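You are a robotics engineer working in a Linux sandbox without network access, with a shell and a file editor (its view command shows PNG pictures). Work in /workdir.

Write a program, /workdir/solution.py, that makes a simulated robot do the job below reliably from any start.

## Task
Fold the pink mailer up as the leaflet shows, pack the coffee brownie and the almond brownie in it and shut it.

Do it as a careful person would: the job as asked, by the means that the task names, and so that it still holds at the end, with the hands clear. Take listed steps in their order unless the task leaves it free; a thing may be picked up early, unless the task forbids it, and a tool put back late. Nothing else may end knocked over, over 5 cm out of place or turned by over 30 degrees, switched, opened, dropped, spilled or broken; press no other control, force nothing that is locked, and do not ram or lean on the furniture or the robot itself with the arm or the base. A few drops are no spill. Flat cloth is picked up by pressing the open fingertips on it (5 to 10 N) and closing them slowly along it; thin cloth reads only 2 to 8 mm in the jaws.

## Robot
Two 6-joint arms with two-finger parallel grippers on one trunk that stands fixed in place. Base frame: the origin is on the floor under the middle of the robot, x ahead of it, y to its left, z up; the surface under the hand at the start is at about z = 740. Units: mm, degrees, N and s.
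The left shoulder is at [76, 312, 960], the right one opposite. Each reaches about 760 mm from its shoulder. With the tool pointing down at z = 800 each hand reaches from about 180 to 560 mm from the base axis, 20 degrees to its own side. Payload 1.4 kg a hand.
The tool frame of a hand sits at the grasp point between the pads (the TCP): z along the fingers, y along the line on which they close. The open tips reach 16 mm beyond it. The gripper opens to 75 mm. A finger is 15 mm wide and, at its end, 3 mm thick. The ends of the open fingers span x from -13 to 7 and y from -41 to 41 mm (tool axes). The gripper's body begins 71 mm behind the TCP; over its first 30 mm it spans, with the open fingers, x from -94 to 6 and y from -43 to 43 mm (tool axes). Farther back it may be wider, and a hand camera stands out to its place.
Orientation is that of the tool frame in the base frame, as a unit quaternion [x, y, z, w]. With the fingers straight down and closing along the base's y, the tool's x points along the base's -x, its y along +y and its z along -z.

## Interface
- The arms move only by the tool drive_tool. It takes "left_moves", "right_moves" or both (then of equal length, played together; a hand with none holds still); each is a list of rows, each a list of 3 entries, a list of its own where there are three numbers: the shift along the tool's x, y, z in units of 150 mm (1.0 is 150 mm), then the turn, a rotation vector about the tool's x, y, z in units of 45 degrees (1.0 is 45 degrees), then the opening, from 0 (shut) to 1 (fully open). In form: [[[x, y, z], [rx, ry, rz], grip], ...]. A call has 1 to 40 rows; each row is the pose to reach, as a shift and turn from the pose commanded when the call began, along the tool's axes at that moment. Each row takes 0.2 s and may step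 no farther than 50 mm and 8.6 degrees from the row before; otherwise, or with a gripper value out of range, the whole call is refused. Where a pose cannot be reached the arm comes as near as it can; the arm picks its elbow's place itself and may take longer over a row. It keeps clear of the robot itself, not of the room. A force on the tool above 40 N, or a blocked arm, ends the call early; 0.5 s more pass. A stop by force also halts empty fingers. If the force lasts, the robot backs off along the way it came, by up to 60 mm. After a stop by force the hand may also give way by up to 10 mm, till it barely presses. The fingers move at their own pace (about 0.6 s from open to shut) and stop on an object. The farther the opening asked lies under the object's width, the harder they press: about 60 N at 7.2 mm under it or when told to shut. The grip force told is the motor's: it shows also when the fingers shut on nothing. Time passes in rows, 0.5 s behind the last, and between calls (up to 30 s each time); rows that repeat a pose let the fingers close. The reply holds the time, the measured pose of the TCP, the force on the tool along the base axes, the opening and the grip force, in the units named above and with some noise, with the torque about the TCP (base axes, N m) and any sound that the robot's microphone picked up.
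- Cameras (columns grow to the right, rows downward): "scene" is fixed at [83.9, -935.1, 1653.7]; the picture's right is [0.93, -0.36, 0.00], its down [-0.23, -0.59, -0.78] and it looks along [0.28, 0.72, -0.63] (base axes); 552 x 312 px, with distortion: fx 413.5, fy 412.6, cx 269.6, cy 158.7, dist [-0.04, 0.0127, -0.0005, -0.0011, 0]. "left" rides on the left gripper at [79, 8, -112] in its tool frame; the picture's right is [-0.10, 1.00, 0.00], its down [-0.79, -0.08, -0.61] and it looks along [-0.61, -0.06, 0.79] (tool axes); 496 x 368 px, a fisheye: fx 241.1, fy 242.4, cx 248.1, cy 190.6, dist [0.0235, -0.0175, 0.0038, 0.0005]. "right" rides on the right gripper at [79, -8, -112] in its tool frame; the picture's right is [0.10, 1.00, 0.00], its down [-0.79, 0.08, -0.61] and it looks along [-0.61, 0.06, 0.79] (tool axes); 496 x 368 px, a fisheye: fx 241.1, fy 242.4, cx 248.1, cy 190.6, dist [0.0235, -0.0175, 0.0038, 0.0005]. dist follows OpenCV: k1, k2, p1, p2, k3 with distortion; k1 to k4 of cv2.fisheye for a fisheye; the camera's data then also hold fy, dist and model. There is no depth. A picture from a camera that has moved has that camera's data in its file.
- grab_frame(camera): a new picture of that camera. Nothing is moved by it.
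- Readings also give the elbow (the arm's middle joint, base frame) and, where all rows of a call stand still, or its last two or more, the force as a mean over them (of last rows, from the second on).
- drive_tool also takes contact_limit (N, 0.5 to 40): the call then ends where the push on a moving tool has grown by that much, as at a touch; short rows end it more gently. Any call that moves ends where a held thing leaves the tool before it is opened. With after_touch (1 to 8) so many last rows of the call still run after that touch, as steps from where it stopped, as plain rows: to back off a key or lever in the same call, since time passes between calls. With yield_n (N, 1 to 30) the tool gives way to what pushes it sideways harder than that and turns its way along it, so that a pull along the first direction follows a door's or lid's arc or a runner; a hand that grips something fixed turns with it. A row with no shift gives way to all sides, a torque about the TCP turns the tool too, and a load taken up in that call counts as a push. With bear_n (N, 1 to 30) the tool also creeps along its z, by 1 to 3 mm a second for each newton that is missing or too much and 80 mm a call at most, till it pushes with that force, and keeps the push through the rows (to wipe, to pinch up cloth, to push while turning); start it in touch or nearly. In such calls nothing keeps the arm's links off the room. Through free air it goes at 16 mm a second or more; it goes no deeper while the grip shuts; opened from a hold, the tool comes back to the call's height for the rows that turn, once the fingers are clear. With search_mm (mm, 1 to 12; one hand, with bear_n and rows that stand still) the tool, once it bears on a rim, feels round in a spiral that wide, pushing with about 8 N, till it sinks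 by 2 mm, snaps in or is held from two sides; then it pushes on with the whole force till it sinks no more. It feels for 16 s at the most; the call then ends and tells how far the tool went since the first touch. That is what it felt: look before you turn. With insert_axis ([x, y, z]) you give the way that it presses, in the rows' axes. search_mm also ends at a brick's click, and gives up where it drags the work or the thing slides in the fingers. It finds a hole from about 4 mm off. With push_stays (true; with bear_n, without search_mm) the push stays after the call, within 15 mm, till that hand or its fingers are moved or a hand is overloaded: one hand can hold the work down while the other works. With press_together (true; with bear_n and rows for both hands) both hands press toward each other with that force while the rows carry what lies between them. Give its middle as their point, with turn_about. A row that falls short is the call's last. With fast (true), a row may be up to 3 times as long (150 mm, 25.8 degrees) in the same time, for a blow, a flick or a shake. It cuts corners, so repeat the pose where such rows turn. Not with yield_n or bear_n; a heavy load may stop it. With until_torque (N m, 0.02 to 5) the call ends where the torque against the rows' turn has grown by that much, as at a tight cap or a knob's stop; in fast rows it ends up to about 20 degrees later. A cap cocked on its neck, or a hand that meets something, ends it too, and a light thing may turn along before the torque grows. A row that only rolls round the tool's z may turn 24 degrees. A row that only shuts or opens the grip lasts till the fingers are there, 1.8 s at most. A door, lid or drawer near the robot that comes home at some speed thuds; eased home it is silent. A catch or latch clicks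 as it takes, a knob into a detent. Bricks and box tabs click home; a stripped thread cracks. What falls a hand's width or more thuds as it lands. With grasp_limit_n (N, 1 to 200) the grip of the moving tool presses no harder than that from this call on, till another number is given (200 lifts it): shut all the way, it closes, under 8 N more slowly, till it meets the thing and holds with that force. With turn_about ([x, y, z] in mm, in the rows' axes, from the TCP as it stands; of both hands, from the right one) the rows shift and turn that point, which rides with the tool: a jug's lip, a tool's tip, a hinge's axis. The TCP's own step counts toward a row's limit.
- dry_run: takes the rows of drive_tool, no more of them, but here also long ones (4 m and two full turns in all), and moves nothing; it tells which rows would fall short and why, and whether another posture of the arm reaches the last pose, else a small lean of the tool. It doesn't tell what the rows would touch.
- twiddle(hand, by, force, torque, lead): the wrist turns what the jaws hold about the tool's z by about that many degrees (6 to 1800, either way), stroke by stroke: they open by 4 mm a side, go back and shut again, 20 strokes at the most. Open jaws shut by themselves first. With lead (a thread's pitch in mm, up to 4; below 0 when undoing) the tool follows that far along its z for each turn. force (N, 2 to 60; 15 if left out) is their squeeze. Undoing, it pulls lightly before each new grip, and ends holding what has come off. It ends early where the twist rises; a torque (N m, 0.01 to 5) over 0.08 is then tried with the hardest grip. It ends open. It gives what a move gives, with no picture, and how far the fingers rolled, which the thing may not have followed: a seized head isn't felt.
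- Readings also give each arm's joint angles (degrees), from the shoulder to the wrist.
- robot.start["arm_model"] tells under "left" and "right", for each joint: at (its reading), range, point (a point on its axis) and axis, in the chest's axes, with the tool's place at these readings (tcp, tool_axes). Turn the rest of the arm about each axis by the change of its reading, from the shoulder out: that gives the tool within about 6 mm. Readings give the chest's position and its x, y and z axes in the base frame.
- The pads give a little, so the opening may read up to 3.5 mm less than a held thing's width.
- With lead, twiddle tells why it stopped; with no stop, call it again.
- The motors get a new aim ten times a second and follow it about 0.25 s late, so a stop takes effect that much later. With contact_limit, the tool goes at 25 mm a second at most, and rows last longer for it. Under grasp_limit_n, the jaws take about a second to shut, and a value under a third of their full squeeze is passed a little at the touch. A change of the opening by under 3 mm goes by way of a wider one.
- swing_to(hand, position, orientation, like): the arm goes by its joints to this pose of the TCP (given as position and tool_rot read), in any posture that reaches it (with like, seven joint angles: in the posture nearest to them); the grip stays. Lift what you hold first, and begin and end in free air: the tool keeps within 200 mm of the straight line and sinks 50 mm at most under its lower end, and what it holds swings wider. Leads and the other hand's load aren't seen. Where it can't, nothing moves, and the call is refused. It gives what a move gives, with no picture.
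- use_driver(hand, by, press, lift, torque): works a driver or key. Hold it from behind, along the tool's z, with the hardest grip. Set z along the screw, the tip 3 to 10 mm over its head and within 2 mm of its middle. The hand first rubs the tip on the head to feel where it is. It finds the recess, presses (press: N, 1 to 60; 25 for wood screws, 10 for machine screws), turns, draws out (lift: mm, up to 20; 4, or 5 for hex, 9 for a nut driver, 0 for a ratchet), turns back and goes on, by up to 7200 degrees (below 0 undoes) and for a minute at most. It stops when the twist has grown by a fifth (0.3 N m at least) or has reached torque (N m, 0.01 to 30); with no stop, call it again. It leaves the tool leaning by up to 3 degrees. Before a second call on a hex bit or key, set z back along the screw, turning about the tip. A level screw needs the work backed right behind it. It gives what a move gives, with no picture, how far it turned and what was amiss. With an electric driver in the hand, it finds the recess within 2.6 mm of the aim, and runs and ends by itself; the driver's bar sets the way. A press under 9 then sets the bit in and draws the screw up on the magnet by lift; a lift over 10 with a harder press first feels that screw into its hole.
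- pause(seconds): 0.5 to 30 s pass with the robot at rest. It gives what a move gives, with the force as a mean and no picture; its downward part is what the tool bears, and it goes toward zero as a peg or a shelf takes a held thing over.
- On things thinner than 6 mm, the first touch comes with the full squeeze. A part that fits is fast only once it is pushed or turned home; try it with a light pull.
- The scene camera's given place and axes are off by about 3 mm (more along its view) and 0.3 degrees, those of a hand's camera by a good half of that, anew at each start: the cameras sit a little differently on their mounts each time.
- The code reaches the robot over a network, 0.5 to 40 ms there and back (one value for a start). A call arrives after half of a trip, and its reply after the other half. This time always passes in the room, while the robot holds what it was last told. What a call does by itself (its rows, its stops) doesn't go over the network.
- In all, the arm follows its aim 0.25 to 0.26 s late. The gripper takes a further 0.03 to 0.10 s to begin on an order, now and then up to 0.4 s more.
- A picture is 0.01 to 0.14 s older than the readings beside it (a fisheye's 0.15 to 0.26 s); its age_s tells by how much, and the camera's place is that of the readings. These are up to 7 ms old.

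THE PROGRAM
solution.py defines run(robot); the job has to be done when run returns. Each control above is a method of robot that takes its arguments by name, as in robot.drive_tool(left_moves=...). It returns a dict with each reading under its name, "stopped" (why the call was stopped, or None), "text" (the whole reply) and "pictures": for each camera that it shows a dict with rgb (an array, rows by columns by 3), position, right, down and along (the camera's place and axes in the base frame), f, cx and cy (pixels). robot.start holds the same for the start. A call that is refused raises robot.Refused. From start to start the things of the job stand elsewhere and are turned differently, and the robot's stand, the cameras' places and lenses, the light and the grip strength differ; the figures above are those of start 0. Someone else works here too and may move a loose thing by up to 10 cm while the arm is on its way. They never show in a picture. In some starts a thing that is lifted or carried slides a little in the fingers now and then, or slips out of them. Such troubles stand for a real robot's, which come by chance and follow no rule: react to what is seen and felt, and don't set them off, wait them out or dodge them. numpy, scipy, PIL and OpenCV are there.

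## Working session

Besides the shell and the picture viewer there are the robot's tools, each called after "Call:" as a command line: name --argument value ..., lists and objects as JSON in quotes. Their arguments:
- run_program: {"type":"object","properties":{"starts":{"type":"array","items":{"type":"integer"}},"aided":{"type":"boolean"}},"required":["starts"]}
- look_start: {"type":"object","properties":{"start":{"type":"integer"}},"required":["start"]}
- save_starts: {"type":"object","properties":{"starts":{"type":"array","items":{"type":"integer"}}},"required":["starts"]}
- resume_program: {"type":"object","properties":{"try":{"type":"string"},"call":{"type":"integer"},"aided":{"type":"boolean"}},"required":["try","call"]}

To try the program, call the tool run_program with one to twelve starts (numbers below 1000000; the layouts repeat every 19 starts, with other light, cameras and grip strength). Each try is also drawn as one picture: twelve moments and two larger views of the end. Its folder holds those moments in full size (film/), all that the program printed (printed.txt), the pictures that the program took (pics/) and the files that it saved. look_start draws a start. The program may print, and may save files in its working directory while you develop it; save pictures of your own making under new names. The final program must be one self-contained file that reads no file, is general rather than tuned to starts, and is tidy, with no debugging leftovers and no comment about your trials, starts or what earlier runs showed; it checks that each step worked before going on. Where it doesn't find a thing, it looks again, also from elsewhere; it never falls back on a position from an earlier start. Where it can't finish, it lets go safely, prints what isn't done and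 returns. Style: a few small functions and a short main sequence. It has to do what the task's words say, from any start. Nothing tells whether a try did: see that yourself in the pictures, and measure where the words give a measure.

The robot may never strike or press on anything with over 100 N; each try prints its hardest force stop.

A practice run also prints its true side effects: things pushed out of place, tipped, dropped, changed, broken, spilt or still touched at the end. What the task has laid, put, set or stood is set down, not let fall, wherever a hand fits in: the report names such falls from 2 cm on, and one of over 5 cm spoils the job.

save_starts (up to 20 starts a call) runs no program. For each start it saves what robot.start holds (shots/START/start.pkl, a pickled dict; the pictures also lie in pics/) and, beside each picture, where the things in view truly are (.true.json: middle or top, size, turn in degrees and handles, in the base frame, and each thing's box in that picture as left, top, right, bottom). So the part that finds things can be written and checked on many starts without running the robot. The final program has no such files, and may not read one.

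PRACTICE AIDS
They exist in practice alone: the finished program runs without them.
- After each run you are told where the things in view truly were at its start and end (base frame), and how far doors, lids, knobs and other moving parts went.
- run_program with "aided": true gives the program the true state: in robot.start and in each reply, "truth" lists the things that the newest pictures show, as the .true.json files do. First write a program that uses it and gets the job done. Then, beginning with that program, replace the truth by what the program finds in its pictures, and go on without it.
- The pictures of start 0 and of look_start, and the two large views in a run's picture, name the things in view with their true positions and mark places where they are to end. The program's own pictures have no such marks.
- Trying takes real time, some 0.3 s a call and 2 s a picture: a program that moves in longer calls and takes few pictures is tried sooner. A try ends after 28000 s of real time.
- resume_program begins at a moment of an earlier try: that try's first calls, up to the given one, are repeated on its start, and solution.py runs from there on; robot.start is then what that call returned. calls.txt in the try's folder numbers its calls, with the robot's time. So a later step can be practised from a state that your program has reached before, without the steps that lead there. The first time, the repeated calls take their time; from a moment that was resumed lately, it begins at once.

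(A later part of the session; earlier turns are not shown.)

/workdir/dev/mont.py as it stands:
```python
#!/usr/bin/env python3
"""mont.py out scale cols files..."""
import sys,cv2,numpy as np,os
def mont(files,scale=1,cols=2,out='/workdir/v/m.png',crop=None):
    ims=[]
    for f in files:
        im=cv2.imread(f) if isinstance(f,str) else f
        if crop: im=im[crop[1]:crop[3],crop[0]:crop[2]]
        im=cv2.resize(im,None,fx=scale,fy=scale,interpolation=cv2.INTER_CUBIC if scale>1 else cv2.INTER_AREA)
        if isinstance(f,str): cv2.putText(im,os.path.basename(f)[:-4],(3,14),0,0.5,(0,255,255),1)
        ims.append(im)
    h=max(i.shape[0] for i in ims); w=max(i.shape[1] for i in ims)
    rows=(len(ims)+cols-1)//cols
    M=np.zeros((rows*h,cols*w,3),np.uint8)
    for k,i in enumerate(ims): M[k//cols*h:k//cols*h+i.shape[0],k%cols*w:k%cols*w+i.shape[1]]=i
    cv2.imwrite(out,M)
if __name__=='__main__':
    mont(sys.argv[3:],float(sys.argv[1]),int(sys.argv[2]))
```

View /workdir/v/m.png

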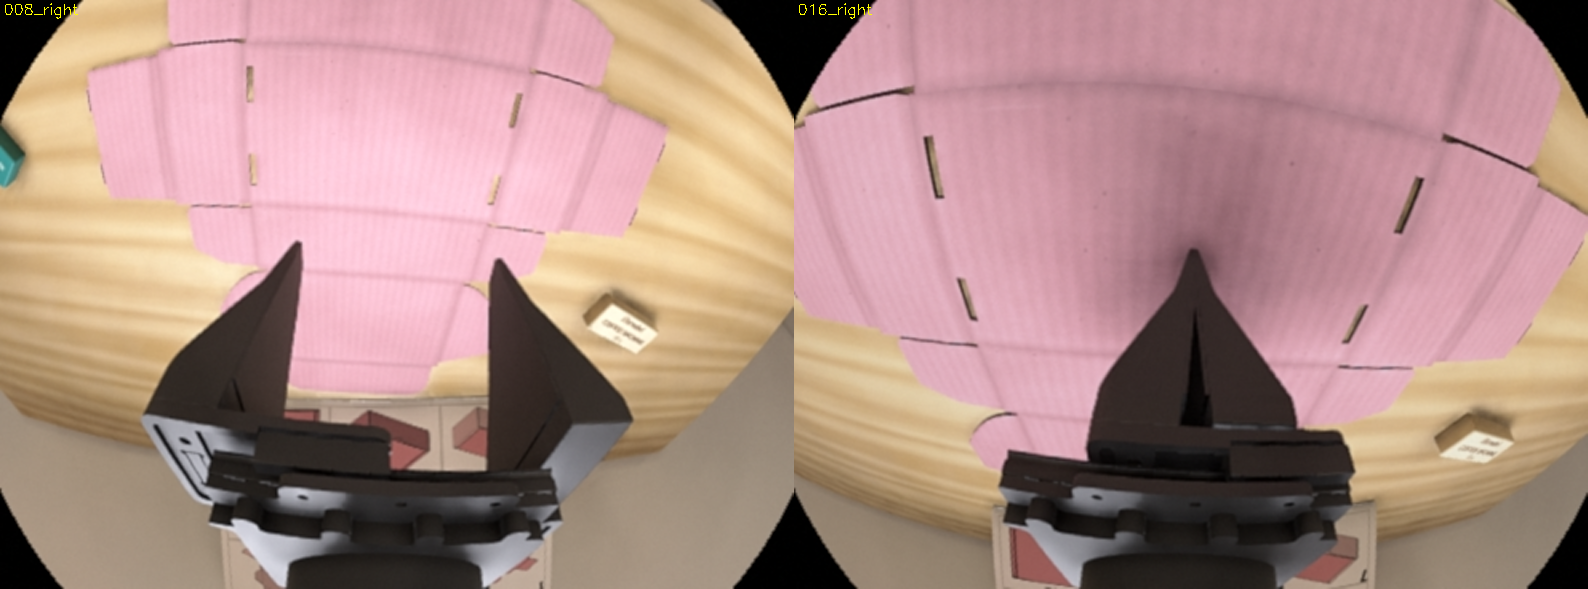

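```bash
cd /workdir; cat > dev/kin.py <<'E'
import numpy as np
import cv2
from scipy.spatial.transform import Rotation as Rot

HANDS = ("left", "right")
JOINTS = [0, 1, 3, 4, 5, 6]


def unit(v):
    v = np.asarray(v, float)
    return v / np.linalg.norm(v)


def rot(axis, degrees):
    return cv2.Rodrigues(unit(axis) * np.radians(degrees))[0]


def pose(p=(0, 0, 0), R=None):
    T = np.eye(4)
    T[:3, 3] = p
    if R is not None:
        T[:3, :3] = R
    return T


def inv(T):
    return pose(-T[:3, :3].T @ T[:3, 3], T[:3, :3].T)


def apply(T, p):
    return np.asarray(p, float) @ T[:3, :3].T + T[:3, 3]


def rotvec(R):
    return Rot.from_matrix(R).as_rotvec()


def hinge(point, axis, degrees):
    R = rot(axis, degrees)
    return pose(np.asarray(point, float) - R @ np.asarray(point, float), R)


def between(A, B, s):
    R = cv2.Rodrigues(s * rotvec(B[:3, :3] @ A[:3, :3].T))[0] @ A[:3, :3]
    return pose(A[:3, 3] + s * (B[:3, 3] - A[:3, 3]), R)


def facing(z, x):
    """The orientation with the fingers along z and the camera side towards x."""
    z = unit(z)
    x = unit(np.asarray(x, float) - z * np.dot(x, z))
    return np.column_stack([x, np.cross(z, x), z])


class Chain:
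    """An arm's kinematics; angles in degrees."""

    def __init__(self, start, hand):
        m = start["arm_model"][hand]
        chest = pose(start["chest position"], Rot.from_matrix(np.array(start["chest axes"]).T).as_matrix())
        self.zero = np.array(m["at"], float)[JOINTS]
        self.low, self.high = np.array(m["range"], float)[JOINTS].T
        self.points = apply(chest, np.array(m["point"])[JOINTS])
        self.axes = np.array([unit(chest[:3, :3] @ m["axis"][j]) for j in JOINTS])
        self.home = chest @ pose(m["tcp"], Rot.from_matrix(np.array(m["tool_axes"]).T).as_matrix())

    def frames(self, q):
        T, points, axes = np.eye(4), [], []
        for p, a, turn in zip(self.points, self.axes, q - self.zero):
            points.append(apply(T, p))
            axes.append(T[:3, :3] @ a)
            T = T @ hinge(p, a, turn)
        return T @ self.home, np.array(points), np.array(axes)

    def forward(self, q):
        return self.frames(q)[0]

    def jacobian(self, q):
        T, points, axes = self.frames(q)
        return T, np.vstack([np.cross(axes, T[:3, 3] - points).T, axes.T])

    def inverse(self, goal, q, margin=3.0):
        """Joint angles near q for the pose, and how far (mm) they fall short of it."""
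        q, weight = np.array(q, float), np.array([1, 1, 1, 100, 100, 100.0])
        for _ in range(40):
            T, J = self.jacobian(q)
            e = np.r_[goal[:3, 3] - T[:3, 3], rotvec(goal[:3, :3] @ T[:3, :3].T)] * weight
            if np.linalg.norm(e) < 0.02:
                break
            J = J * weight[:, None]
            step = np.degrees(np.linalg.solve(J.T @ J + 4 * np.eye(6), J.T @ e))
            q = np.clip(q + step * min(1, 25 / max(abs(step).max(), 1e-9)), self.low + margin, self.high - margin)
        return q, np.linalg.norm(e)
E
cat > dev/e_ident.py <<'E'
import pickle, time
LOG=[]
def read_pose(r,h): return pose(r[h+'_position'],Rot.from_quat(r[h+'_tool_rot']).as_matrix())
def read_q(r,h): return np.array(r[h+'_joint angles'])[JOINTS]
class Bot:
    def __init__(s,robot):
        s.robot=robot; s.r=robot.start; s.ch={h:Chain(robot.start,h) for h in HANDS}
        s.cmd={h:read_pose(s.r,h) for h in HANDS}; s.qc={h:read_q(s.r,h) for h in HANDS}; s.grip={h:1.0 for h in HANDS}
    def log(s,tag,**k):
        LOG.append(dict(tag=tag,r={a:b for a,b in s.r.items() if a not in('pictures','text')},qc={h:s.qc[h].copy() for h in HANDS},cmd={h:s.cmd[h].copy() for h in HANDS},**k))
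    def swing(s,h,T):
        s.r=s.robot.swing_to(hand=h,position=T[:3,3].tolist(),orientation=Rot.from_matrix(T[:3,:3]).as_quat().tolist())
        s.cmd[h]=T; s.qc[h]=s.ch[h].inverse(T,read_q(s.r,h))[0]; s.log('swing')
    def joints(s,goal,n,tag,hold=0):
        args={}
        for h,q in goal.items():
            rows=[]
            for i in list(range(1,n+1))+[n]*hold:
                T=s.ch[h].forward(s.qc[h]+(q-s.qc[h])*i/n); D=inv(s.cmd[h])@T
                rows.append([(D[:3,3]/150).tolist(),(np.degrees(rotvec(D[:3,:3]))/45).tolist(),s.grip[h]])
            args[h+'_moves']=rows; s.cmd[h]=T; s.qc[h]=q.copy()
        s.r=s.robot.drive_tool(**args); s.log(tag)
    def pause(s,t): s.r=s.robot.pause(seconds=t); s.log('pause')
def run(robot):
    b=Bot(robot); t0=time.time()
    b.swing('left',pose([330,330,900],facing([0,0,-1],[-1,0,0]))); b.swing('right',pose([330,-330,900],facing([0,0,-1],[-1,0,0])))
    b.pause(1)
    for j in range(6):
        for d in (8,-8,-8,8):
            dq=np.zeros(6); dq[j]=d
            b.joints({h:b.qc[h]+dq for h in HANDS},3,f'j{j} {d}')
            if d==8: b.pause(1)
    for k in range(10):
        b.joints({h:b.qc[h]-0.3 for h in HANDS},1,'small-')
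    for k in range(10):
        b.joints({h:b.qc[h]+0.3 for h in HANDS},1,'small+')
    b.pause(3)
    pickle.dump((robot.start['arm_model'],LOG),open('log.pkl','wb'))
    print('wall',round(time.time()-t0),'sim',b.r['t'], time.strftime('%X'))
E
cat dev/kin.py dev/e_ident.py > solution.py
```

```text
(no output)
```

Call:
run_program --starts '[17,6,4]'

```text
start 17: the program ran to its end; ended at 69 s after 60 calls; force stops 0; side effects: none; picture: runs/003_start17/film.png
truly, at the start (base frame, mm): pink mailer middle [384.0, -31.0, 741.0], turned -90.0 degrees; coffee brownie middle [540.0, 257.0, 750.0], turned 69.0 degrees; pink mailer inside top [388.0, -31.0, 743.0], turned -90.0 degrees; almond brownie middle [364.0, -406.0, 750.0], turned -140.0 degrees; pink mailer right front ear middle [293.0, -154.0, 741.0], turned to -0.0 degrees (shut 90.0, open 0.0); pink mailer right outer wall middle [385.0, -161.0, 741.0], turned to 0.0 degrees (shut 90.0, open 0.0); pink mailer right wall top middle [385.0, -196.0, 741.0], turned to 0.0 degrees (shut 90.0, open 0.0); pink mailer right inner wall middle [385.0, -231.0, 741.0], turned to 0.0 degrees (shut 90.0, open 0.0); pink mailer front wall middle [291.0, -32.0, 741.0], turned to 0.0 degrees (shut 90.0, open 0.0); pink mailer right back ear middle [476.0, -153.0, 741.0], turned to 0.0 degrees (shut 90.0, open 0.0); pink mailer back wall middle [477.0, -31.0, 741.0], turned to -0.0 degrees (shut 90.0, open 0.0); pink mailer left front ear middle [291.0, 90.0, 741.0], turned to -0.0 degrees (shut 90.0, open 0.0); pink mailer left outer wall middle [383.0, 99.0, 741.0], turned to 0.0 degrees (shut 90.0, open 0.0); pink mailer right lid wing middle [570.0, -141.0, 741.0], turned to 0.0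 degrees (shut 90.0, open 0.0); pink mailer left inner wall middle [382.0, 168.0, 741.0], turned to 0.0 degrees (shut 90.0, open 0.0); pink mailer lid middle [568.0, -30.0, 741.0], turned to -0.0 degrees (shut 90.0, open 0.0)
truly, at the end (base frame, mm): pink mailer middle [384.0, -31.0, 741.0], turned -90.0 degrees; coffee brownie middle [540.0, 257.0, 750.0], turned 69.0 degrees; pink mailer inside top [388.0, -31.0, 743.0], turned -90.0 degrees; almond brownie middle [364.0, -406.0, 750.0], turned -140.0 degrees; pink mailer right inner wall middle [385.0, -231.0, 741.0], turned to 0.0 degrees (shut 90.0, open 0.0); pink mailer right wall top middle [385.0, -196.0, 741.0], turned to 0.0 degrees (shut 90.0, open 0.0); pink mailer left inner wall middle [382.0, 168.0, 741.0], turned to 0.0 degrees (shut 90.0, open 0.0); pink mailer right outer wall middle [385.0, -161.0, 741.0], turned to 0.0 degrees (shut 90.0, open 0.0); pink mailer right front ear middle [293.0, -154.0, 741.0], turned to -0.0 degrees (shut 90.0, open 0.0); pink mailer left wall top middle [383.0, 133.0, 741.0], turned to 0.0 degrees (shut 90.0, open 0.0); pink mailer right back ear middle [476.0, -153.0, 741.0], turned to 0.0 degrees (shut 90.0, open 0.0); pink mailer left outer wall middle [383.0, 99.0, 741.0], turned to 0.0 degrees (shut 90.0, open 0.0); pink mailer left front ear middle [291.0, 90.0, 741.0], turned to -0.0 degrees (shut 90.0, open 0.0); pink mailer left back ear middle [475.0, 92.0, 741.0], turned to 0.0 degrees (shut 90.0, open 0.0); pink mailer right lid wing middle [570.0, -141.0, 741.0], turned to 0.0 degrees (shut 90.0, open 0.0); pink mailer front wall middle [291.0, -32.0, 741.0], turned to 0.0 degrees (shut 90.0, open 0.0)
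truly, parts that move: pink mailer right front ear turns from 90 (shut) to 0 (open) degrees: -0 at the start, -0 to -0 on the way, -0 at the end; pink mailer right outer wall turns from 90 (shut) to 0 (open) degrees: 0 at the start, 0 to 0 on the way, 0 at the end; pink mailer right wall top turns from 90 (shut) to 0 (open) degrees: 0 at the start, 0 to 0 on the way, 0 at the end; pink mailer right inner wall turns from 90 (shut) to 0 (open) degrees: 0 at the start, 0 to 0 on the way, 0 at the end; pink mailer front wall turns from 90 (shut) to 0 (open) degrees: 0 at the start, 0 to 0 on the way, 0 at the end; pink mailer right back ear turns from 90 (shut) to 0 (open) degrees: 0 at the start, 0 to 0 on the way, 0 at the end; pink mailer back wall turns from 90 (shut) to 0 (open) degrees: -0 at the start, -0 to -0 on the way, -0 at the end; pink mailer left front ear turns from 90 (shut) to 0 (open) degrees: -0 at the start, -0 to -0 on the way, -0 at the end
wall 56 sim 68.8 07:43:56

start 6: the program ran to its end; ended at 68 s after 60 calls; force stops 0; side effects: none; picture: runs/003_start6/film.png
truly, at the start (base frame, mm): pink mailer middle [459.0, 5.0, 741.0], turned -90.0 degrees; coffee brownie middle [455.0, 380.0, 750.0], turned -159.0 degrees; pink mailer inside top [463.0, 5.0, 743.0], turned -90.0 degrees; almond brownie middle [607.0, -328.0, 750.0], turned -67.0 degrees; pink mailer left front ear middle [368.0, 128.0, 741.0], turned to -0.0 degrees (shut 90.0, open 0.0); pink mailer left inner wall middle [460.0, 204.0, 741.0], turned to 0.0 degrees (shut 90.0, open 0.0); pink mailer left wall top middle [460.0, 170.0, 741.0], turned to 0.0 degrees (shut 90.0, open 0.0); pink mailer left outer wall middle [459.0, 135.0, 741.0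], turned to 0.0 degrees (shut 90.0, open 0.0); pink mailer front wall middle [366.0, 6.0, 741.0], turned to 0.0 degrees (shut 90.0, open 0.0); pink mailer left back ear middle [551.0, 127.0, 741.0], turned to 0.0 degrees (shut 90.0, open 0.0); pink mailer back wall middle [552.0, 5.0, 741.0], turned to -0.0 degrees (shut 90.0, open 0.0); pink mailer right front ear middle [366.0, -117.0, 741.0], turned to -0.0 degrees (shut 90.0, open 0.0); pink mailer left lid wing middle [645.0, 115.0, 741.0], turned to 0.0 degrees (shut 90.0, open 0.0); pink mailer right outer wall middle [458.0, -125.0, 741.0], turned to 0.0 degrees (shut 90.0, open 0.0); pink mailer right inner wall middle [458.0, -194.0, 741.0], turned to 0.0 degrees (shut 90.0, open 0.0); pink mailer lid middle [643.0, 4.0, 741.0], turned to -0.0 degrees (shut 90.0, open 0.0)
truly, at the end (base frame, mm): pink mailer middle [459.0, 5.0, 741.0], turned -90.0 degrees; coffee brownie middle [455.0, 380.0, 750.0], turned -159.0 degrees; pink mailer inside top [463.0, 5.0, 743.0], turned -90.0 degrees; almond brownie middle [607.0, -328.0, 750.0], turned -67.0 degrees; pink mailer left inner wall middle [460.0, 204.0, 741.0], turned to 0.0 degrees (shut 90.0, open 0.0); pink mailer right inner wall middle [458.0, -194.0, 741.0], turned to 0.0 degrees (shut 90.0, open 0.0); pink mailer left wall top middle [460.0, 170.0, 741.0], turned to 0.0 degrees (shut 90.0, open 0.0); pink mailer left front ear middle [368.0, 128.0, 741.0], turned to -0.0 degrees (shut 90.0, open 0.0); pink mailer right wall top middle [458.0, -160.0, 741.0], turned to 0.0 degrees (shut 90.0, open 0.0); pink mailer right front ear middle [366.0, -117.0, 741.0], turned to -0.0 degrees (shut 90.0, open 0.0); pink mailer left outer wall middle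 [459.0, 135.0, 741.0], turned to 0.0 degrees (shut 90.0, open 0.0); pink mailer right outer wall middle [458.0, -125.0, 741.0], turned to 0.0 degrees (shut 90.0, open 0.0); pink mailer left back ear middle [551.0, 127.0, 741.0], turned to 0.0 degrees (shut 90.0, open 0.0); pink mailer right back ear middle [550.0, -118.0, 741.0], turned to 0.0 degrees (shut 90.0, open 0.0); pink mailer front wall middle [366.0, 6.0, 741.0], turned to 0.0 degrees (shut 90.0, open 0.0); pink mailer left lid wing middle [645.0, 115.0, 741.0], turned to 0.0 degrees (shut 90.0, open 0.0)
truly, parts that move: pink mailer left front ear turns from 90 (shut) to 0 (open) degrees: -0 at the start, -0 to -0 on the way, -0 at the end; pink mailer left inner wall turns from 90 (shut) to 0 (open) degrees: 0 at the start, 0 to 0 on the way, 0 at the end; pink mailer left wall top turns from 90 (shut) to 0 (open) degrees: 0 at the start, 0 to 0 on the way, 0 at the end; pink mailer left outer wall turns from 90 (shut) to 0 (open) degrees: 0 at the start, 0 to 0 on the way, 0 at the end; pink mailer front wall turns from 90 (shut) to 0 (open) degrees: 0 at the start, 0 to 0 on the way, 0 at the end; pink mailer left back ear turns from 90 (shut) to 0 (open) degrees: 0 at the start, 0 to 0 on the way, 0 at the end; pink mailer back wall turns from 90 (shut) to 0 (open) degrees: -0 at the start, -0 to -0 on the way, -0 at the end; pink mailer right front ear turns from 90 (shut) to 0 (open) degrees: -0 at the start, -0 to -0 on the way, -0 at the end
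wall 56 sim 68.0 07:43:55

start 4: the program ran to its end; ended at 69 s after 60 calls; force stops 0; side effects: none; picture: runs/003_start4/film.png
truly, at the start (base frame, mm): pink mailer middle [408.0, -47.0, 741.0], turned -69.0 degrees; coffee brownie middle [520.0, 332.0, 750.0], turned -178.0 degrees; pink mailer inside top [412.0, -46.0, 743.0], turned -69.0 degrees; almond brownie middle [397.0, -311.0, 750.0], turned -173.0 degrees; pink mailer right front ear middle [366.0, -194.0, 741.0], turned to -0.0 degrees (shut 90.0, open 0.0); pink mailer right outer wall middle [454.0, -169.0, 741.0], turned to 0.0 degrees (shut 90.0, open 0.0); pink mailer front wall middle [321.0, -80.0, 741.0], turned to 0.0 degrees (shut 90.0, open 0.0); pink mailer right wall top middle [467.0, -201.0, 741.0], turned to 0.0 degrees (shut 90.0, open 0.0); pink mailer right inner wall middle [479.0, -233.0, 741.0], turned to 0.0 degrees (shut 90.0, open 0.0); pink mailer right back ear middle [537.0, -129.0, 741.0], turned to 0.0 degrees (shut 90.0, open 0.0); pink mailer back wall middle [495.0, -14.0, 741.0], turned to -0.0 degrees (shut 90.0, open 0.0); pink mailer left front ear middle [278.0, 35.0, 741.0], turned to -0.0 degrees (shut 90.0, open 0.0); pink mailer left outer wall middle [361.0, 74.0, 741.0], turned to 0.0 degrees (shut 90.0, open 0.0); pink mailer right lid wing middle [620.0, -84.0, 741.0], turned to 0.0 degrees (shut 90.0, open 0.0); pink mailer left wall top middle [349.0, 107.0, 741.0], turned to 0.0 degrees (shut 90.0, open 0.0); pink mailer left back ear middle [450.0, 100.0, 741.0], turned to 0.0 degrees (shut 90.0, open 0.0)
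truly, at the end (base frame, mm): pink mailer middle [408.0, -47.0, 741.0], turned -69.0 degrees; coffee brownie middle [520.0, 332.0, 750.0], turned -178.0 degrees; pink mailer inside top [412.0, -46.0, 743.0], turned -69.0 degrees; almond brownie middle [397.0, -311.0, 750.0], turned -173.0 degrees; pink mailer right front ear middle [366.0, -194.0, 741.0], turned to -0.0 degrees (shut 90.0, open 0.0); pink mailer right inner wall middle [479.0, -233.0, 741.0], turned to 0.0 degrees (shut 90.0, open 0.0); pink mailer right wall top middle [467.0, -201.0, 741.0], turned to 0.0 degrees (shut 90.0, open 0.0); pink mailer left inner wall middle [337.0, 139.0, 741.0], turned to 0.0 degrees (shut 90.0, open 0.0); pink mailer right outer wall middle [454.0, -169.0, 741.0], turned to 0.0 degrees (shut 90.0, open 0.0); pink mailer left wall top middle [349.0, 107.0, 741.0], turned to 0.0 degrees (shut 90.0, open 0.0); pink mailer front wall middle [321.0, -80.0, 741.0], turned to 0.0 degrees (shut 90.0, open 0.0); pink mailer left back ear middle [450.0, 100.0, 741.0], turned to 0.0 degrees (shut 90.0, open 0.0); pink mailer left outer wall middle [361.0, 74.0, 741.0], turned to 0.0 degrees (shut 90.0, open 0.0); pink mailer right back ear middle [537.0, -129.0, 741.0], turned to 0.0 degrees (shut 90.0, open 0.0); pink mailer left lid wing middle [542.0, 122.0, 741.0], turned to 0.0 degrees (shut 90.0, open 0.0); pink mailer left front ear middle [278.0, 35.0, 741.0], turned to -0.0 degrees (shut 90.0, open 0.0)
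truly, parts that move: pink mailer right front ear turns from 90 (shut) to 0 (open) degrees: -0 at the start, -0 to -0 on the way, -0 at the end; pink mailer right outer wall turns from 90 (shut) to 0 (open) degrees: 0 at the start, 0 to 0 on the way, 0 at the end; pink mailer front wall turns from 90 (shut) to 0 (open) degrees: 0 at the start, 0 to 0 on the way, 0 at the end; pink mailer right wall top turns from 90 (shut) to 0 (open) degrees: 0 at the start, 0 to 0 on the way, 0 at the end; pink mailer right inner wall turns from 90 (shut) to 0 (open) degrees: 0 at the start, 0 to 0 on the way, 0 at the end; pink mailer right back ear turns from 90 (shut) to 0 (open) degrees: 0 at the start, 0 to 0 on the way, 0 at the end; pink mailer back wall turns from 90 (shut) to 0 (open) degrees: -0 at the start, -0 to -0 on the way, -0 at the end; pink mailer left front ear turns from 90 (shut) to 0 (open) degrees: -0 at the start, -0 to -0 on the way, -0 at the end
wall 57 sim 68.6 07:43:54
```

```bash
cd /workdir; ls runs runs/*_start6
```

```text
runs:
002_start17
003_start17
003_start4
003_start6

runs/003_start6:
calls.txt
film
film.png
log.pkl
pics
printed.txt
solution.py
```

```bash
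cd /workdir; cat > dev/a_ident.py <<'E'
import sys,pickle; sys.path.insert(0,'dev')
from kin import *
np.set_printoptions(precision=1,suppress=True,linewidth=200,floatmode='fixed',sign=' ')
for run,h in [('003_start17','right')]:
    am,L=pickle.load(open(f'runs/{run}/log.pkl','rb'))
    st=pickle.load(open(f'shots/{run.split("start")[1]}/start.pkl','rb')); ch=Chain(st,h)
    for e in L:
        r=e['r']; q=np.array(r[h+'_joint angles'])[JOINTS]
        T,J=ch.jacobian(q); J[:3]/=1000
        tau=J.T@np.r_[r[h+'_contact_force'],r[h+'_moment']]
        print(f"{e['tag']:7s}",q-e['qc'][h],tau,(T[:3,3]-r[h+'_position']) if e['tag'] in('swing','j1 8','j4 -8') else '')
E
python3 dev/a_ident.py
```

```text
swing   [-0.1  0.0  0.0  0.0  0.0  0.0] [ 0.1 -0.3 -0.3  0.0 -0.1 -0.0] [ 0.1 -0.2 -0.2]
swing   [-0.2 -0.7 -0.3  1.5  0.0  2.4] [-0.1 -0.2 -0.4 -0.1  0.0  0.0] [-0.2 -0.2 -0.3]
pause   [-0.3 -0.7 -0.3  0.4  0.0  0.4] [-0.1 -0.0 -0.0  0.1  0.0  0.0] 
j0 8    [-0.4 -0.7 -0.3  0.4 -0.1  0.2] [ 0.0  0.1  0.3  0.2 -0.0  0.0] 
pause   [-0.3 -0.7 -0.3  0.4 -0.1  0.2] [-0.1 -0.1  0.4  0.4  0.1  0.0] 
j0 -8   [ 0.2 -0.6 -0.3  0.4  0.0  0.4] [ 0.0 -0.0  0.7  0.7 -0.0  0.0] 
j0 -8   [ 0.1 -0.6 -0.2  0.4  0.1  0.3] [ 0.1 -0.3  0.1  0.4 -0.1  0.1] 
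j0 8    [-0.3 -0.6 -0.3  0.4  0.0  0.0] [-0.2 -0.1  0.5  0.6  0.1 -0.0] 
pause   [-0.2 -0.6 -0.3  0.4  0.0  0.0] [-0.4 -0.2  0.4  0.6  0.2 -0.0] 
j1 8    [-0.3 -0.8 -0.5  0.6  0.0  0.0] [-0.2 -0.1  0.1  0.2  0.1 -0.0] [-0.0 -0.5 -0.4]
pause   [-0.2 -0.8 -0.4  0.6  0.0  0.0] [-0.1 -0.0  0.3  0.3 -0.0  0.1] 
j1 -8   [-0.2  0.9 -0.2 -0.0  0.0  0.0] [-0.2 -0.1 -0.4 -0.3  0.1  0.0] 
j1 -8   [-0.2  0.4  0.1 -0.4  0.0  0.1] [-0.2 -0.4 -0.8 -0.4  0.2 -0.0] 
j1 8    [-0.2 -0.9 -0.2 -0.0  0.0  0.0] [-0.1 -0.1 -0.1  0.0  0.1 -0.0] [-0.0 -0.3 -0.2]
pause   [-0.2 -0.9 -0.1 -0.0  0.0  0.0] [-0.4 -0.1  0.3  0.4  0.2 -0.1] 
j2 8    [-0.2 -0.9 -0.3  0.1  0.0  0.0] [-0.3 -0.4 -0.5 -0.1  0.2 -0.1] 
pause   [-0.2 -0.9 -0.3  0.1  0.0  0.0] [-0.2 -0.2 -0.3 -0.1  0.1 -0.0] 
j2 -8   [-0.2 -0.7  0.6 -0.0  0.0  0.0] [-0.1  0.3  1.2  0.7  0.1  0.0] 
j2 -8   [-0.2 -0.7  1.0 -0.1  0.0  0.0] [-0.0  0.8  1.7  0.9 -0.0  0.0] 
j2 8    [-0.1 -0.7 -0.6 -0.1  0.0  0.1] [-0.3 -0.2 -0.2 -0.0  0.2 -0.1] 
pause   [-0.1 -0.6 -0.5 -0.0  0.0  0.1] [-0.2 -0.4 -0.4  0.0  0.1 -0.0] 
j3 8    [-0.1 -0.6 -0.5 -0.9  0.0  0.1] [-0.2 -0.3 -0.4 -0.1  0.1 -0.0] 
pause   [-0.1 -0.6 -0.4 -0.6  0.0  0.1] [-0.2 -0.3 -0.5 -0.3  0.1 -0.1] 
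j3 -8   [-0.2 -0.6 -0.4  1.1  0.0  0.0] [ 0.0 -0.4 -0.0  0.4 -0.0  0.1] 
j3 -8   [-0.1 -0.6 -0.4  1.2  0.0  0.0] [-0.2 -0.2  0.2  0.5  0.2 -0.1] 
j3 8    [-0.2 -0.6 -0.3 -1.0  0.0  0.1] [-0.2 -0.6 -0.8 -0.3  0.2 -0.1] 
pause   [-0.2 -0.6 -0.3 -0.8  0.0  0.1] [-0.3 -0.5 -0.6 -0.3  0.2 -0.1] 
j4 8    [-0.2 -0.6 -0.3 -0.5 -1.1  0.1] [-0.0 -0.2 -0.3 -0.1 -0.0 -0.0] 
pause   [-0.2 -0.6 -0.2 -0.5 -0.7  0.0] [-0.1 -0.4 -0.3 -0.0  0.0 -0.0] 
j4 -8   [-0.1 -0.6 -0.2 -0.5  1.1  0.0] [-0.5 -0.3 -0.5 -0.3  0.4 -0.1] [-0.4 -0.3 -0.3]
j4 -8   [-0.1 -0.6 -0.2 -0.5  1.2  0.0] [-0.4 -0.3 -0.3 -0.0  0.3 -0.0] [-0.3 -0.2 -0.2]
j4 8    [-0.2 -0.6 -0.2 -0.5 -1.1  0.0] [-0.0 -0.2 -0.1  0.0 -0.1  0.0] 
pause   [-0.2 -0.6 -0.2 -0.5 -0.8  0.0] [ 0.2 -0.4 -0.2  0.1 -0.2  0.0] 
j5 8    [-0.1 -0.6 -0.2 -0.5 -0.5 -1.1] [ 0.0 -0.3 -0.4 -0.1 -0.1 -0.0] 
pause   [-0.1 -0.6 -0.2 -0.5 -0.5 -0.5] [-0.2 -0.2 -0.4 -0.2  0.1 -0.0] 
j5 -8   [-0.2 -0.6 -0.2 -0.5 -0.5  1.1] [ 0.1 -0.3 -0.2  0.0 -0.1  0.1] 
j5 -8   [-0.1 -0.6 -0.1 -0.5 -0.5  1.1] [-0.1 -0.5 -0.6 -0.1  0.0  0.0] 
j5 8    [-0.1 -0.6 -0.1 -0.5 -0.5 -1.2] [-0.0 -0.4 -0.3  0.1 -0.0 -0.1] 
pause   [-0.1 -0.6 -0.1 -0.5 -0.5 -0.7] [ 0.1 -0.6 -0.5  0.0 -0.0 -0.1] 
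small-  [ 0.1 -0.3  0.2 -0.2 -0.2 -0.4] [-0.1 -0.0 -0.2 -0.1  0.0 -0.1] 
small-  [ 0.2  0.0  0.5  0.1  0.1 -0.1] [ 0.3  0.2  0.2  0.1 -0.2  0.0] 
small-  [ 0.3  0.3  0.8  0.4  0.3  0.2] [-0.1  0.6  0.8  0.2  0.0  0.0] 
small-  [ 0.3  0.6  1.1  0.5  0.5  0.4] [ 0.1  0.5  0.6  0.2 -0.1  0.1] 
small-  [ 0.2  0.8  1.0  0.5  0.6  0.7] [ 0.2  0.6  0.5 -0.0 -0.1  0.1] 
small-  [ 0.3  1.0  1.3  0.5  0.6  0.5] [ 0.1  0.5  0.5  0.0 -0.0  0.1] 
small-  [ 0.2  0.9  1.2  0.4  0.6  0.7] [ 0.3  0.5  0.5  0.1 -0.1  0.1] 
small-  [ 0.2  1.0  1.1  0.5  0.6  0.6] [ 0.1  0.6  0.5  0.0 -0.1  0.1] 
small-  [ 0.3  0.9  1.3  0.5  0.6  0.4] [ 0.2  0.8  0.6 -0.0 -0.1  0.1] 
small-  [ 0.2  0.8  1.3  0.4  0.5  0.4] [ 0.2  0.7  0.8  0.2 -0.1  0.1] 
small+  [ 0.0  0.5  1.0  0.1  0.2  0.0] [ 0.2  0.6  0.8  0.3 -0.0  0.0] 
small+  [-0.2  0.2  0.7 -0.2 -0.1 -0.3] [ 0.1  0.2  0.2  0.1 -0.0  0.0] 
small+  [-0.3  0.0  0.4 -0.4 -0.3 -0.6] [-0.3  0.1  0.5  0.3  0.2 -0.1] 
small+  [-0.4 -0.3  0.1 -0.6 -0.5 -0.5] [-0.2 -0.1 -0.1 -0.2  0.1 -0.1] 
small+  [-0.4 -0.6 -0.2 -0.8 -0.7 -0.7] [-0.0 -0.4 -0.5 -0.2 -0.0 -0.1] 
small+  [-0.5 -0.9 -0.5 -0.7 -0.8 -0.7] [-0.2 -0.6 -0.6 -0.1  0.1 -0.0] 
small+  [-0.3 -1.1 -0.3 -0.8 -0.5 -0.8] [-0.1 -0.5 -0.4 -0.0  0.0 -0.0] 
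small+  [-0.4 -1.0 -0.4 -0.7 -0.5 -0.7] [-0.0 -0.5 -0.5 -0.0  0.0 -0.1] 
small+  [-0.5 -0.8 -0.6 -0.5 -0.6 -0.5] [-0.3 -0.7 -0.7 -0.2  0.2 -0.1] 
small+  [-0.3 -1.0 -0.4 -0.6 -0.5 -0.7] [-0.0 -0.5 -0.5 -0.1  0.0 -0.1] 
pause   [-0.3 -1.0 -0.3 -0.6 -0.4 -0.6] [-0.3 -0.4 -0.0  0.2  0.1 -0.1] 
```

```bash
cd /workdir; cat > dev/cam.py <<'E'
class Camera:
    """A picture with its lens and its pose (x right, y down, z along the view)."""

    def __init__(self, picture):
        self.rgb = np.ascontiguousarray(picture["rgb"])
        self.focal = np.array([picture["f"], picture.get("fy", picture["f"])], float)
        self.centre = np.array([picture["cx"], picture["cy"]], float)
        self.dist = np.array(picture.get("dist", np.zeros(5)), float)
        self.fisheye = picture.get("model") == "fisheye"
        axes = np.column_stack([picture["right"], picture["down"], picture["along"]])
        self.pose = pose(picture["position"], Rot.from_matrix(axes).as_matrix())

    def pixels(self, p):
        """Pixels of points given in the camera's own frame; -1000 where they lie behind it."""
        k, r = self.dist, np.hypot(p[..., 0], p[..., 1]) + 1e-9
        theta = np.arctan2(r, p[..., 2])
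        if self.fisheye:
            t2 = theta ** 2
            xy = p[..., :2] * (theta * (1 + t2 * (k[0] + t2 * (k[1] + t2 * (k[2] + t2 * k[3])))) / r)[..., None]
        else:
            z = np.maximum(p[..., 2], 1e-3)
            x, y = p[..., 0] / z, p[..., 1] / z
            r2 = np.minimum(x * x + y * y, 4)
            g = 1 + r2 * (k[0] + r2 * (k[1] + r2 * k[4]))
            xy = np.stack([x * g + 2 * k[2] * x * y + k[3] * (r2 + 2 * x * x),
                           y * g + 2 * k[3] * x * y + k[2] * (r2 + 2 * y * y)], -1)
        return np.where((theta < (1.4 if self.fisheye else 1.0))[..., None], xy * self.focal + self.centre, -1000.0)

    def project(self, points):
        return self.pixels(apply(inv(self.pose), points))

    def sample(self, image, px):
        shape = px.shape[:-1]
        flat = px.reshape(-1, 2).astype(np.float32)
        pad = -len(flat) % 1000
        flat = np.vstack([flat, np.zeros((pad, 2), np.float32)]).reshape(-1, 1000, 2)
        out = cv2.remap(image, flat, None, cv2.INTER_LINEAR)
        return out.reshape((-1,) + image.shape[2:])[:int(np.prod(shape))].reshape(shape + image.shape[2:])
E
cat > dev/util.py <<'E'
import sys,json,pickle,glob,os
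sys.path.insert(0,'/workdir/dev')
import numpy as np, cv2
np.set_printoptions(precision=1,suppress=True,linewidth=200)
def load(*names):
    g={}
    exec('\n'.join(open(f'/workdir/dev/{n}.py').read() for n in names),g)
    return g
def picture(path):
    d=json.load(open(path[:-4]+'.json')); d['rgb']=cv2.imread(path)[:,:,::-1].copy(); return d
def truth(s):
    T={}
    for c in ['scene','right','left']:
        for t in json.load(open(f'/workdir/shots/{s}/pics/000_{c}.true.json'))['things']: T[t['name']]=t
    return T
def start(s): return pickle.load(open(f'/workdir/shots/{s}/start.pkl','rb'))
from mont import mont
E
cat > dev/rect0.py <<'E'
from util import *
globals().update(load('kin','cam'))
from scipy.optimize import least_squares
c=Camera(picture('runs/002_start17/pics/008_right.png'))
im=cv2.resize(c.rgb[:,:,::-1],None,fx=3,fy=3,interpolation=cv2.INTER_CUBIC)
M=pose([384,-31,742.5],rot([0,0,1],-90.3))
g=np.stack(np.meshgrid(np.arange(-250,250,0.4),np.arange(320,-150,-0.4),[0]),-1)[:,:,0]
r=c.sample(c.rgb,c.project(apply(M,g)))
c2=Camera(picture('shots/17/pics/000_scene.png'))
r2=c2.sample(c2.rgb,c2.project(apply(M,g)))
cv2.imwrite('v/m.png',cv2.resize(np.hstack([r,r2])[:,:,::-1],None,fx=.6,fy=.6,interpolation=cv2.INTER_AREA))
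E
PYTHONPATH=dev python3 dev/rect0.py
```

```text
Traceback (most recent call last):
  File "/workdir/dev/rect0.py", line 1, in <module>
    from util import *
  File "/workdir/dev/util.py", line 3, in <module>
    import numpy as np, cv2
ModuleNotFoundError: No module named 'cv2'
```

View /workdir/v/m.png

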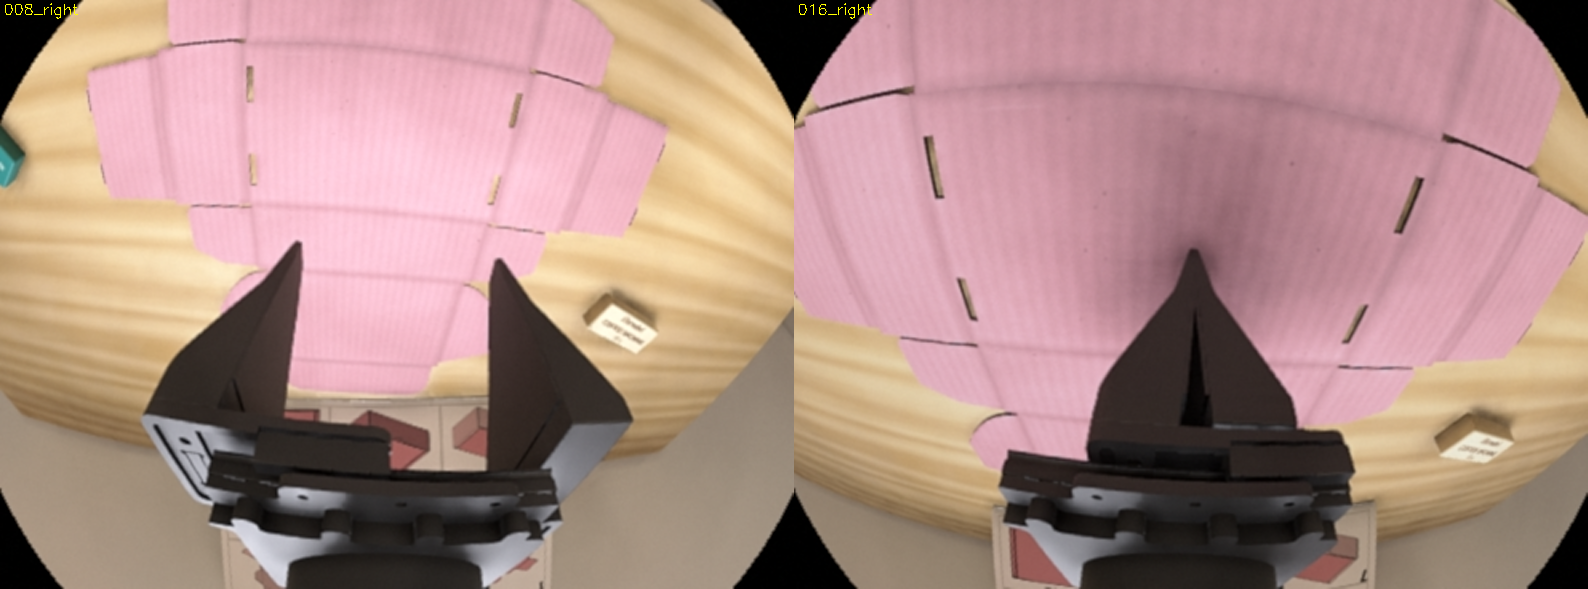

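```bash
cd /workdir; python3 dev/rect0.py && echo ok
```

```text
ok
```

View /workdir/v/m.png

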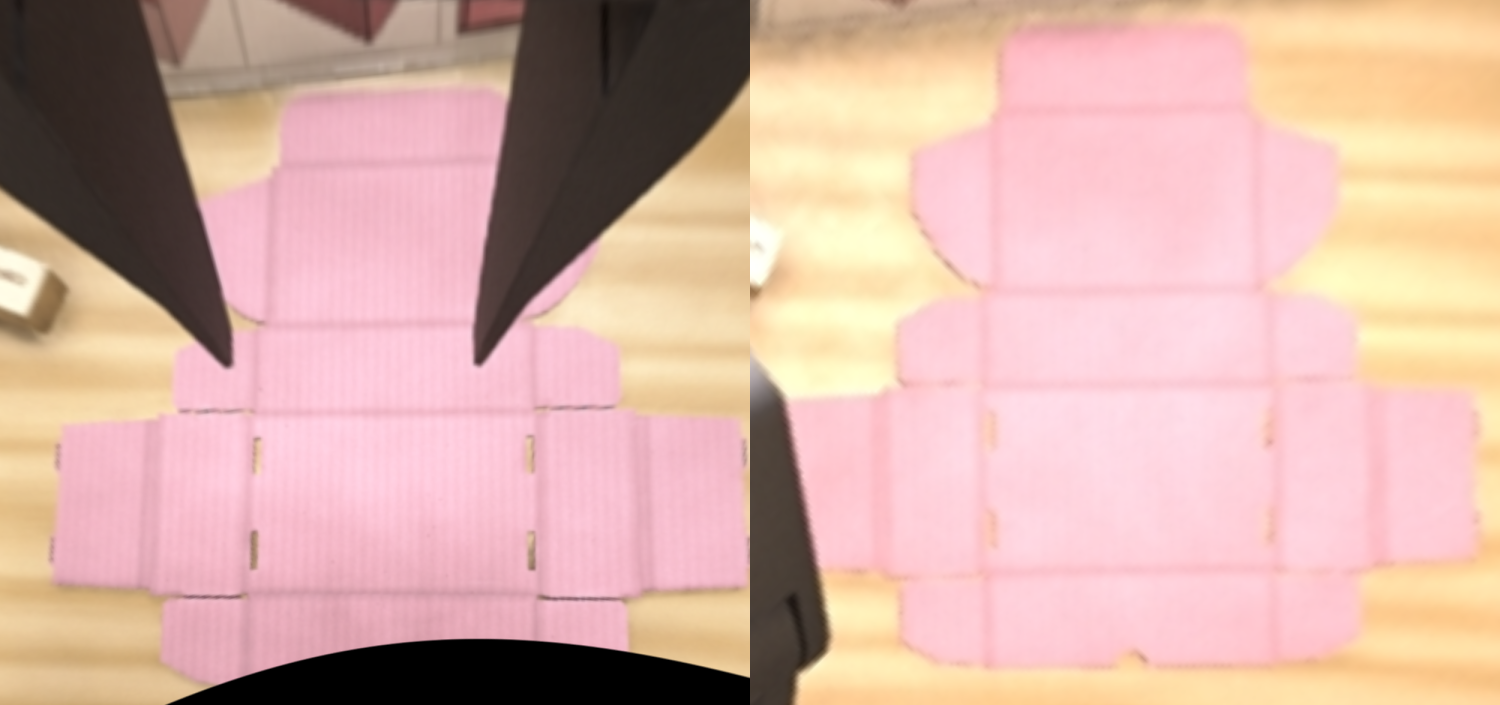

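```bash
cd /workdir; cat > dev/bot0.py <<'E'
import pickle, time
LOG=[]
def read_pose(r,h): return pose(r[h+'_position'],Rot.from_quat(r[h+'_tool_rot']).as_matrix())
def read_q(r,h): return np.array(r[h+'_joint angles'])[JOINTS]
FR=np.array([0.3,0.9,0.85,0.6,0.55,0.6]); BIAS=np.array([0.05,0,-0.35,0.05,0,0])
class Bot:
    def __init__(s,robot):
        s.robot=robot; s.r=robot.start; s.ch={h:Chain(robot.start,h) for h in HANDS}
        s.cmd={h:read_pose(s.r,h) for h in HANDS}; s.q={h:read_q(s.r,h) for h in HANDS}; s.grip={h:1.0 for h in HANDS}
        s.off={h:np.zeros(6) for h in HANDS}; s.qc={h:s.q[h].copy() for h in HANDS}
    def log(s,tag,**k):
        LOG.append(dict(tag=tag,r={a:b for a,b in s.r.items() if a not in('pictures','text')},q={h:s.q[h].copy() for h in HANDS},qc={h:s.qc[h].copy() for h in HANDS},off={h:s.off[h].copy() for h in HANDS},**k))
    def swing(s,h,T):
        s.r=s.robot.swing_to(hand=h,position=T[:3,3].tolist(),orientation=Rot.from_matrix(T[:3,:3]).as_quat().tolist())
        s.cmd[h]=T; s.q[h]=s.ch[h].inverse(T,read_q(s.r,h))[0]; s.qc[h]=s.q[h].copy(); s.log('swing')
    def go(s,h,T,tag='go',hold=2):
        A=s.ch[h].forward(s.q[h]); n=int(max(2,np.linalg.norm(T[:3,3]-A[:3,3])/35+1,np.degrees(np.linalg.norm(rotvec(T[:3,:3]@A[:3,:3].T)))/6+1))
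        rows=[]
        for i in list(range(1,n+1))+[n]*hold:
            q,e=s.ch[h].inverse(between(A,T,i/n),s.q[h]); s.off[h]=np.clip(s.off[h]+4*(q-s.q[h]),-FR,FR); s.q[h]=q
            s.qc[h]=q+s.off[h]+BIAS; C=s.ch[h].forward(s.qc[h]); D=inv(s.cmd[h])@C
            rows.append([(D[:3,3]/150).tolist(),(np.degrees(rotvec(D[:3,:3]))/45).tolist(),s.grip[h]])
        s.r=s.robot.drive_tool(**{h+'_moves':rows}); s.cmd[h]=C; s.log(tag,e=e)
    def pause(s,t): s.r=s.robot.pause(seconds=t); s.log('pause')
    def grab(s,c):
        g=s.robot.grab_frame(camera=c); s.log('grab',cam=c,pic=g['pictures'][c],truth=g.get('truth')); return g
E
cat > dev/e_views.py <<'E'
def run(robot):
    b=Bot(robot); t0=time.time()
    m=[t for t in robot.start['truth'] if t['name']=='pink mailer'][0]; c=np.array(m['centre'])
    park={'left':pose([250,450,930],facing([0,0,-1],[-1,0,0])),'right':pose([250,-450,930],facing([0,0,-1],[-1,0,0]))}
    for h in HANDS: b.swing(h,park[h])
    b.grab('scene'); rng=np.random.default_rng(1)
    for h in HANDS:
        sg=1 if h=='left' else -1; b.grip[h]=0.0; k=0
        while k<22:
            p=np.array([c[0]+rng.uniform(-90,110),c[1]+sg*rng.uniform(-60,200),rng.uniform(830,900)])
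            base=np.array([60,300*sg]); az=np.degrees(np.arctan2(p[1]-base[1],p[0]-base[0]))
            R=rot([np.cos(a:=rng.uniform(0,6.3)),np.sin(a),0],rng.uniform(0,35))@rot([0,0,1],az+rng.uniform(-80,80))@facing([0,0,-1],[-1,0,0])
            T=pose(p,R); q,e=b.ch[h].inverse(T,b.q[h],8)
            if e>0.5 or apply(T,[-94,0,-71])[0]>640 or apply(T,[-44,0,-200])[0]>600: continue
            b.go(h,T,hold=4); b.grab(h); k+=1
        b.go(h,park[h])
    pickle.dump((robot.start['arm_model'],LOG),open('log.pkl','wb'))
    print('wall',round(time.time()-t0),'sim',b.r['t'])
E
cat dev/kin.py dev/bot0.py dev/e_views.py > solution.py
```

```text
(no output)
```

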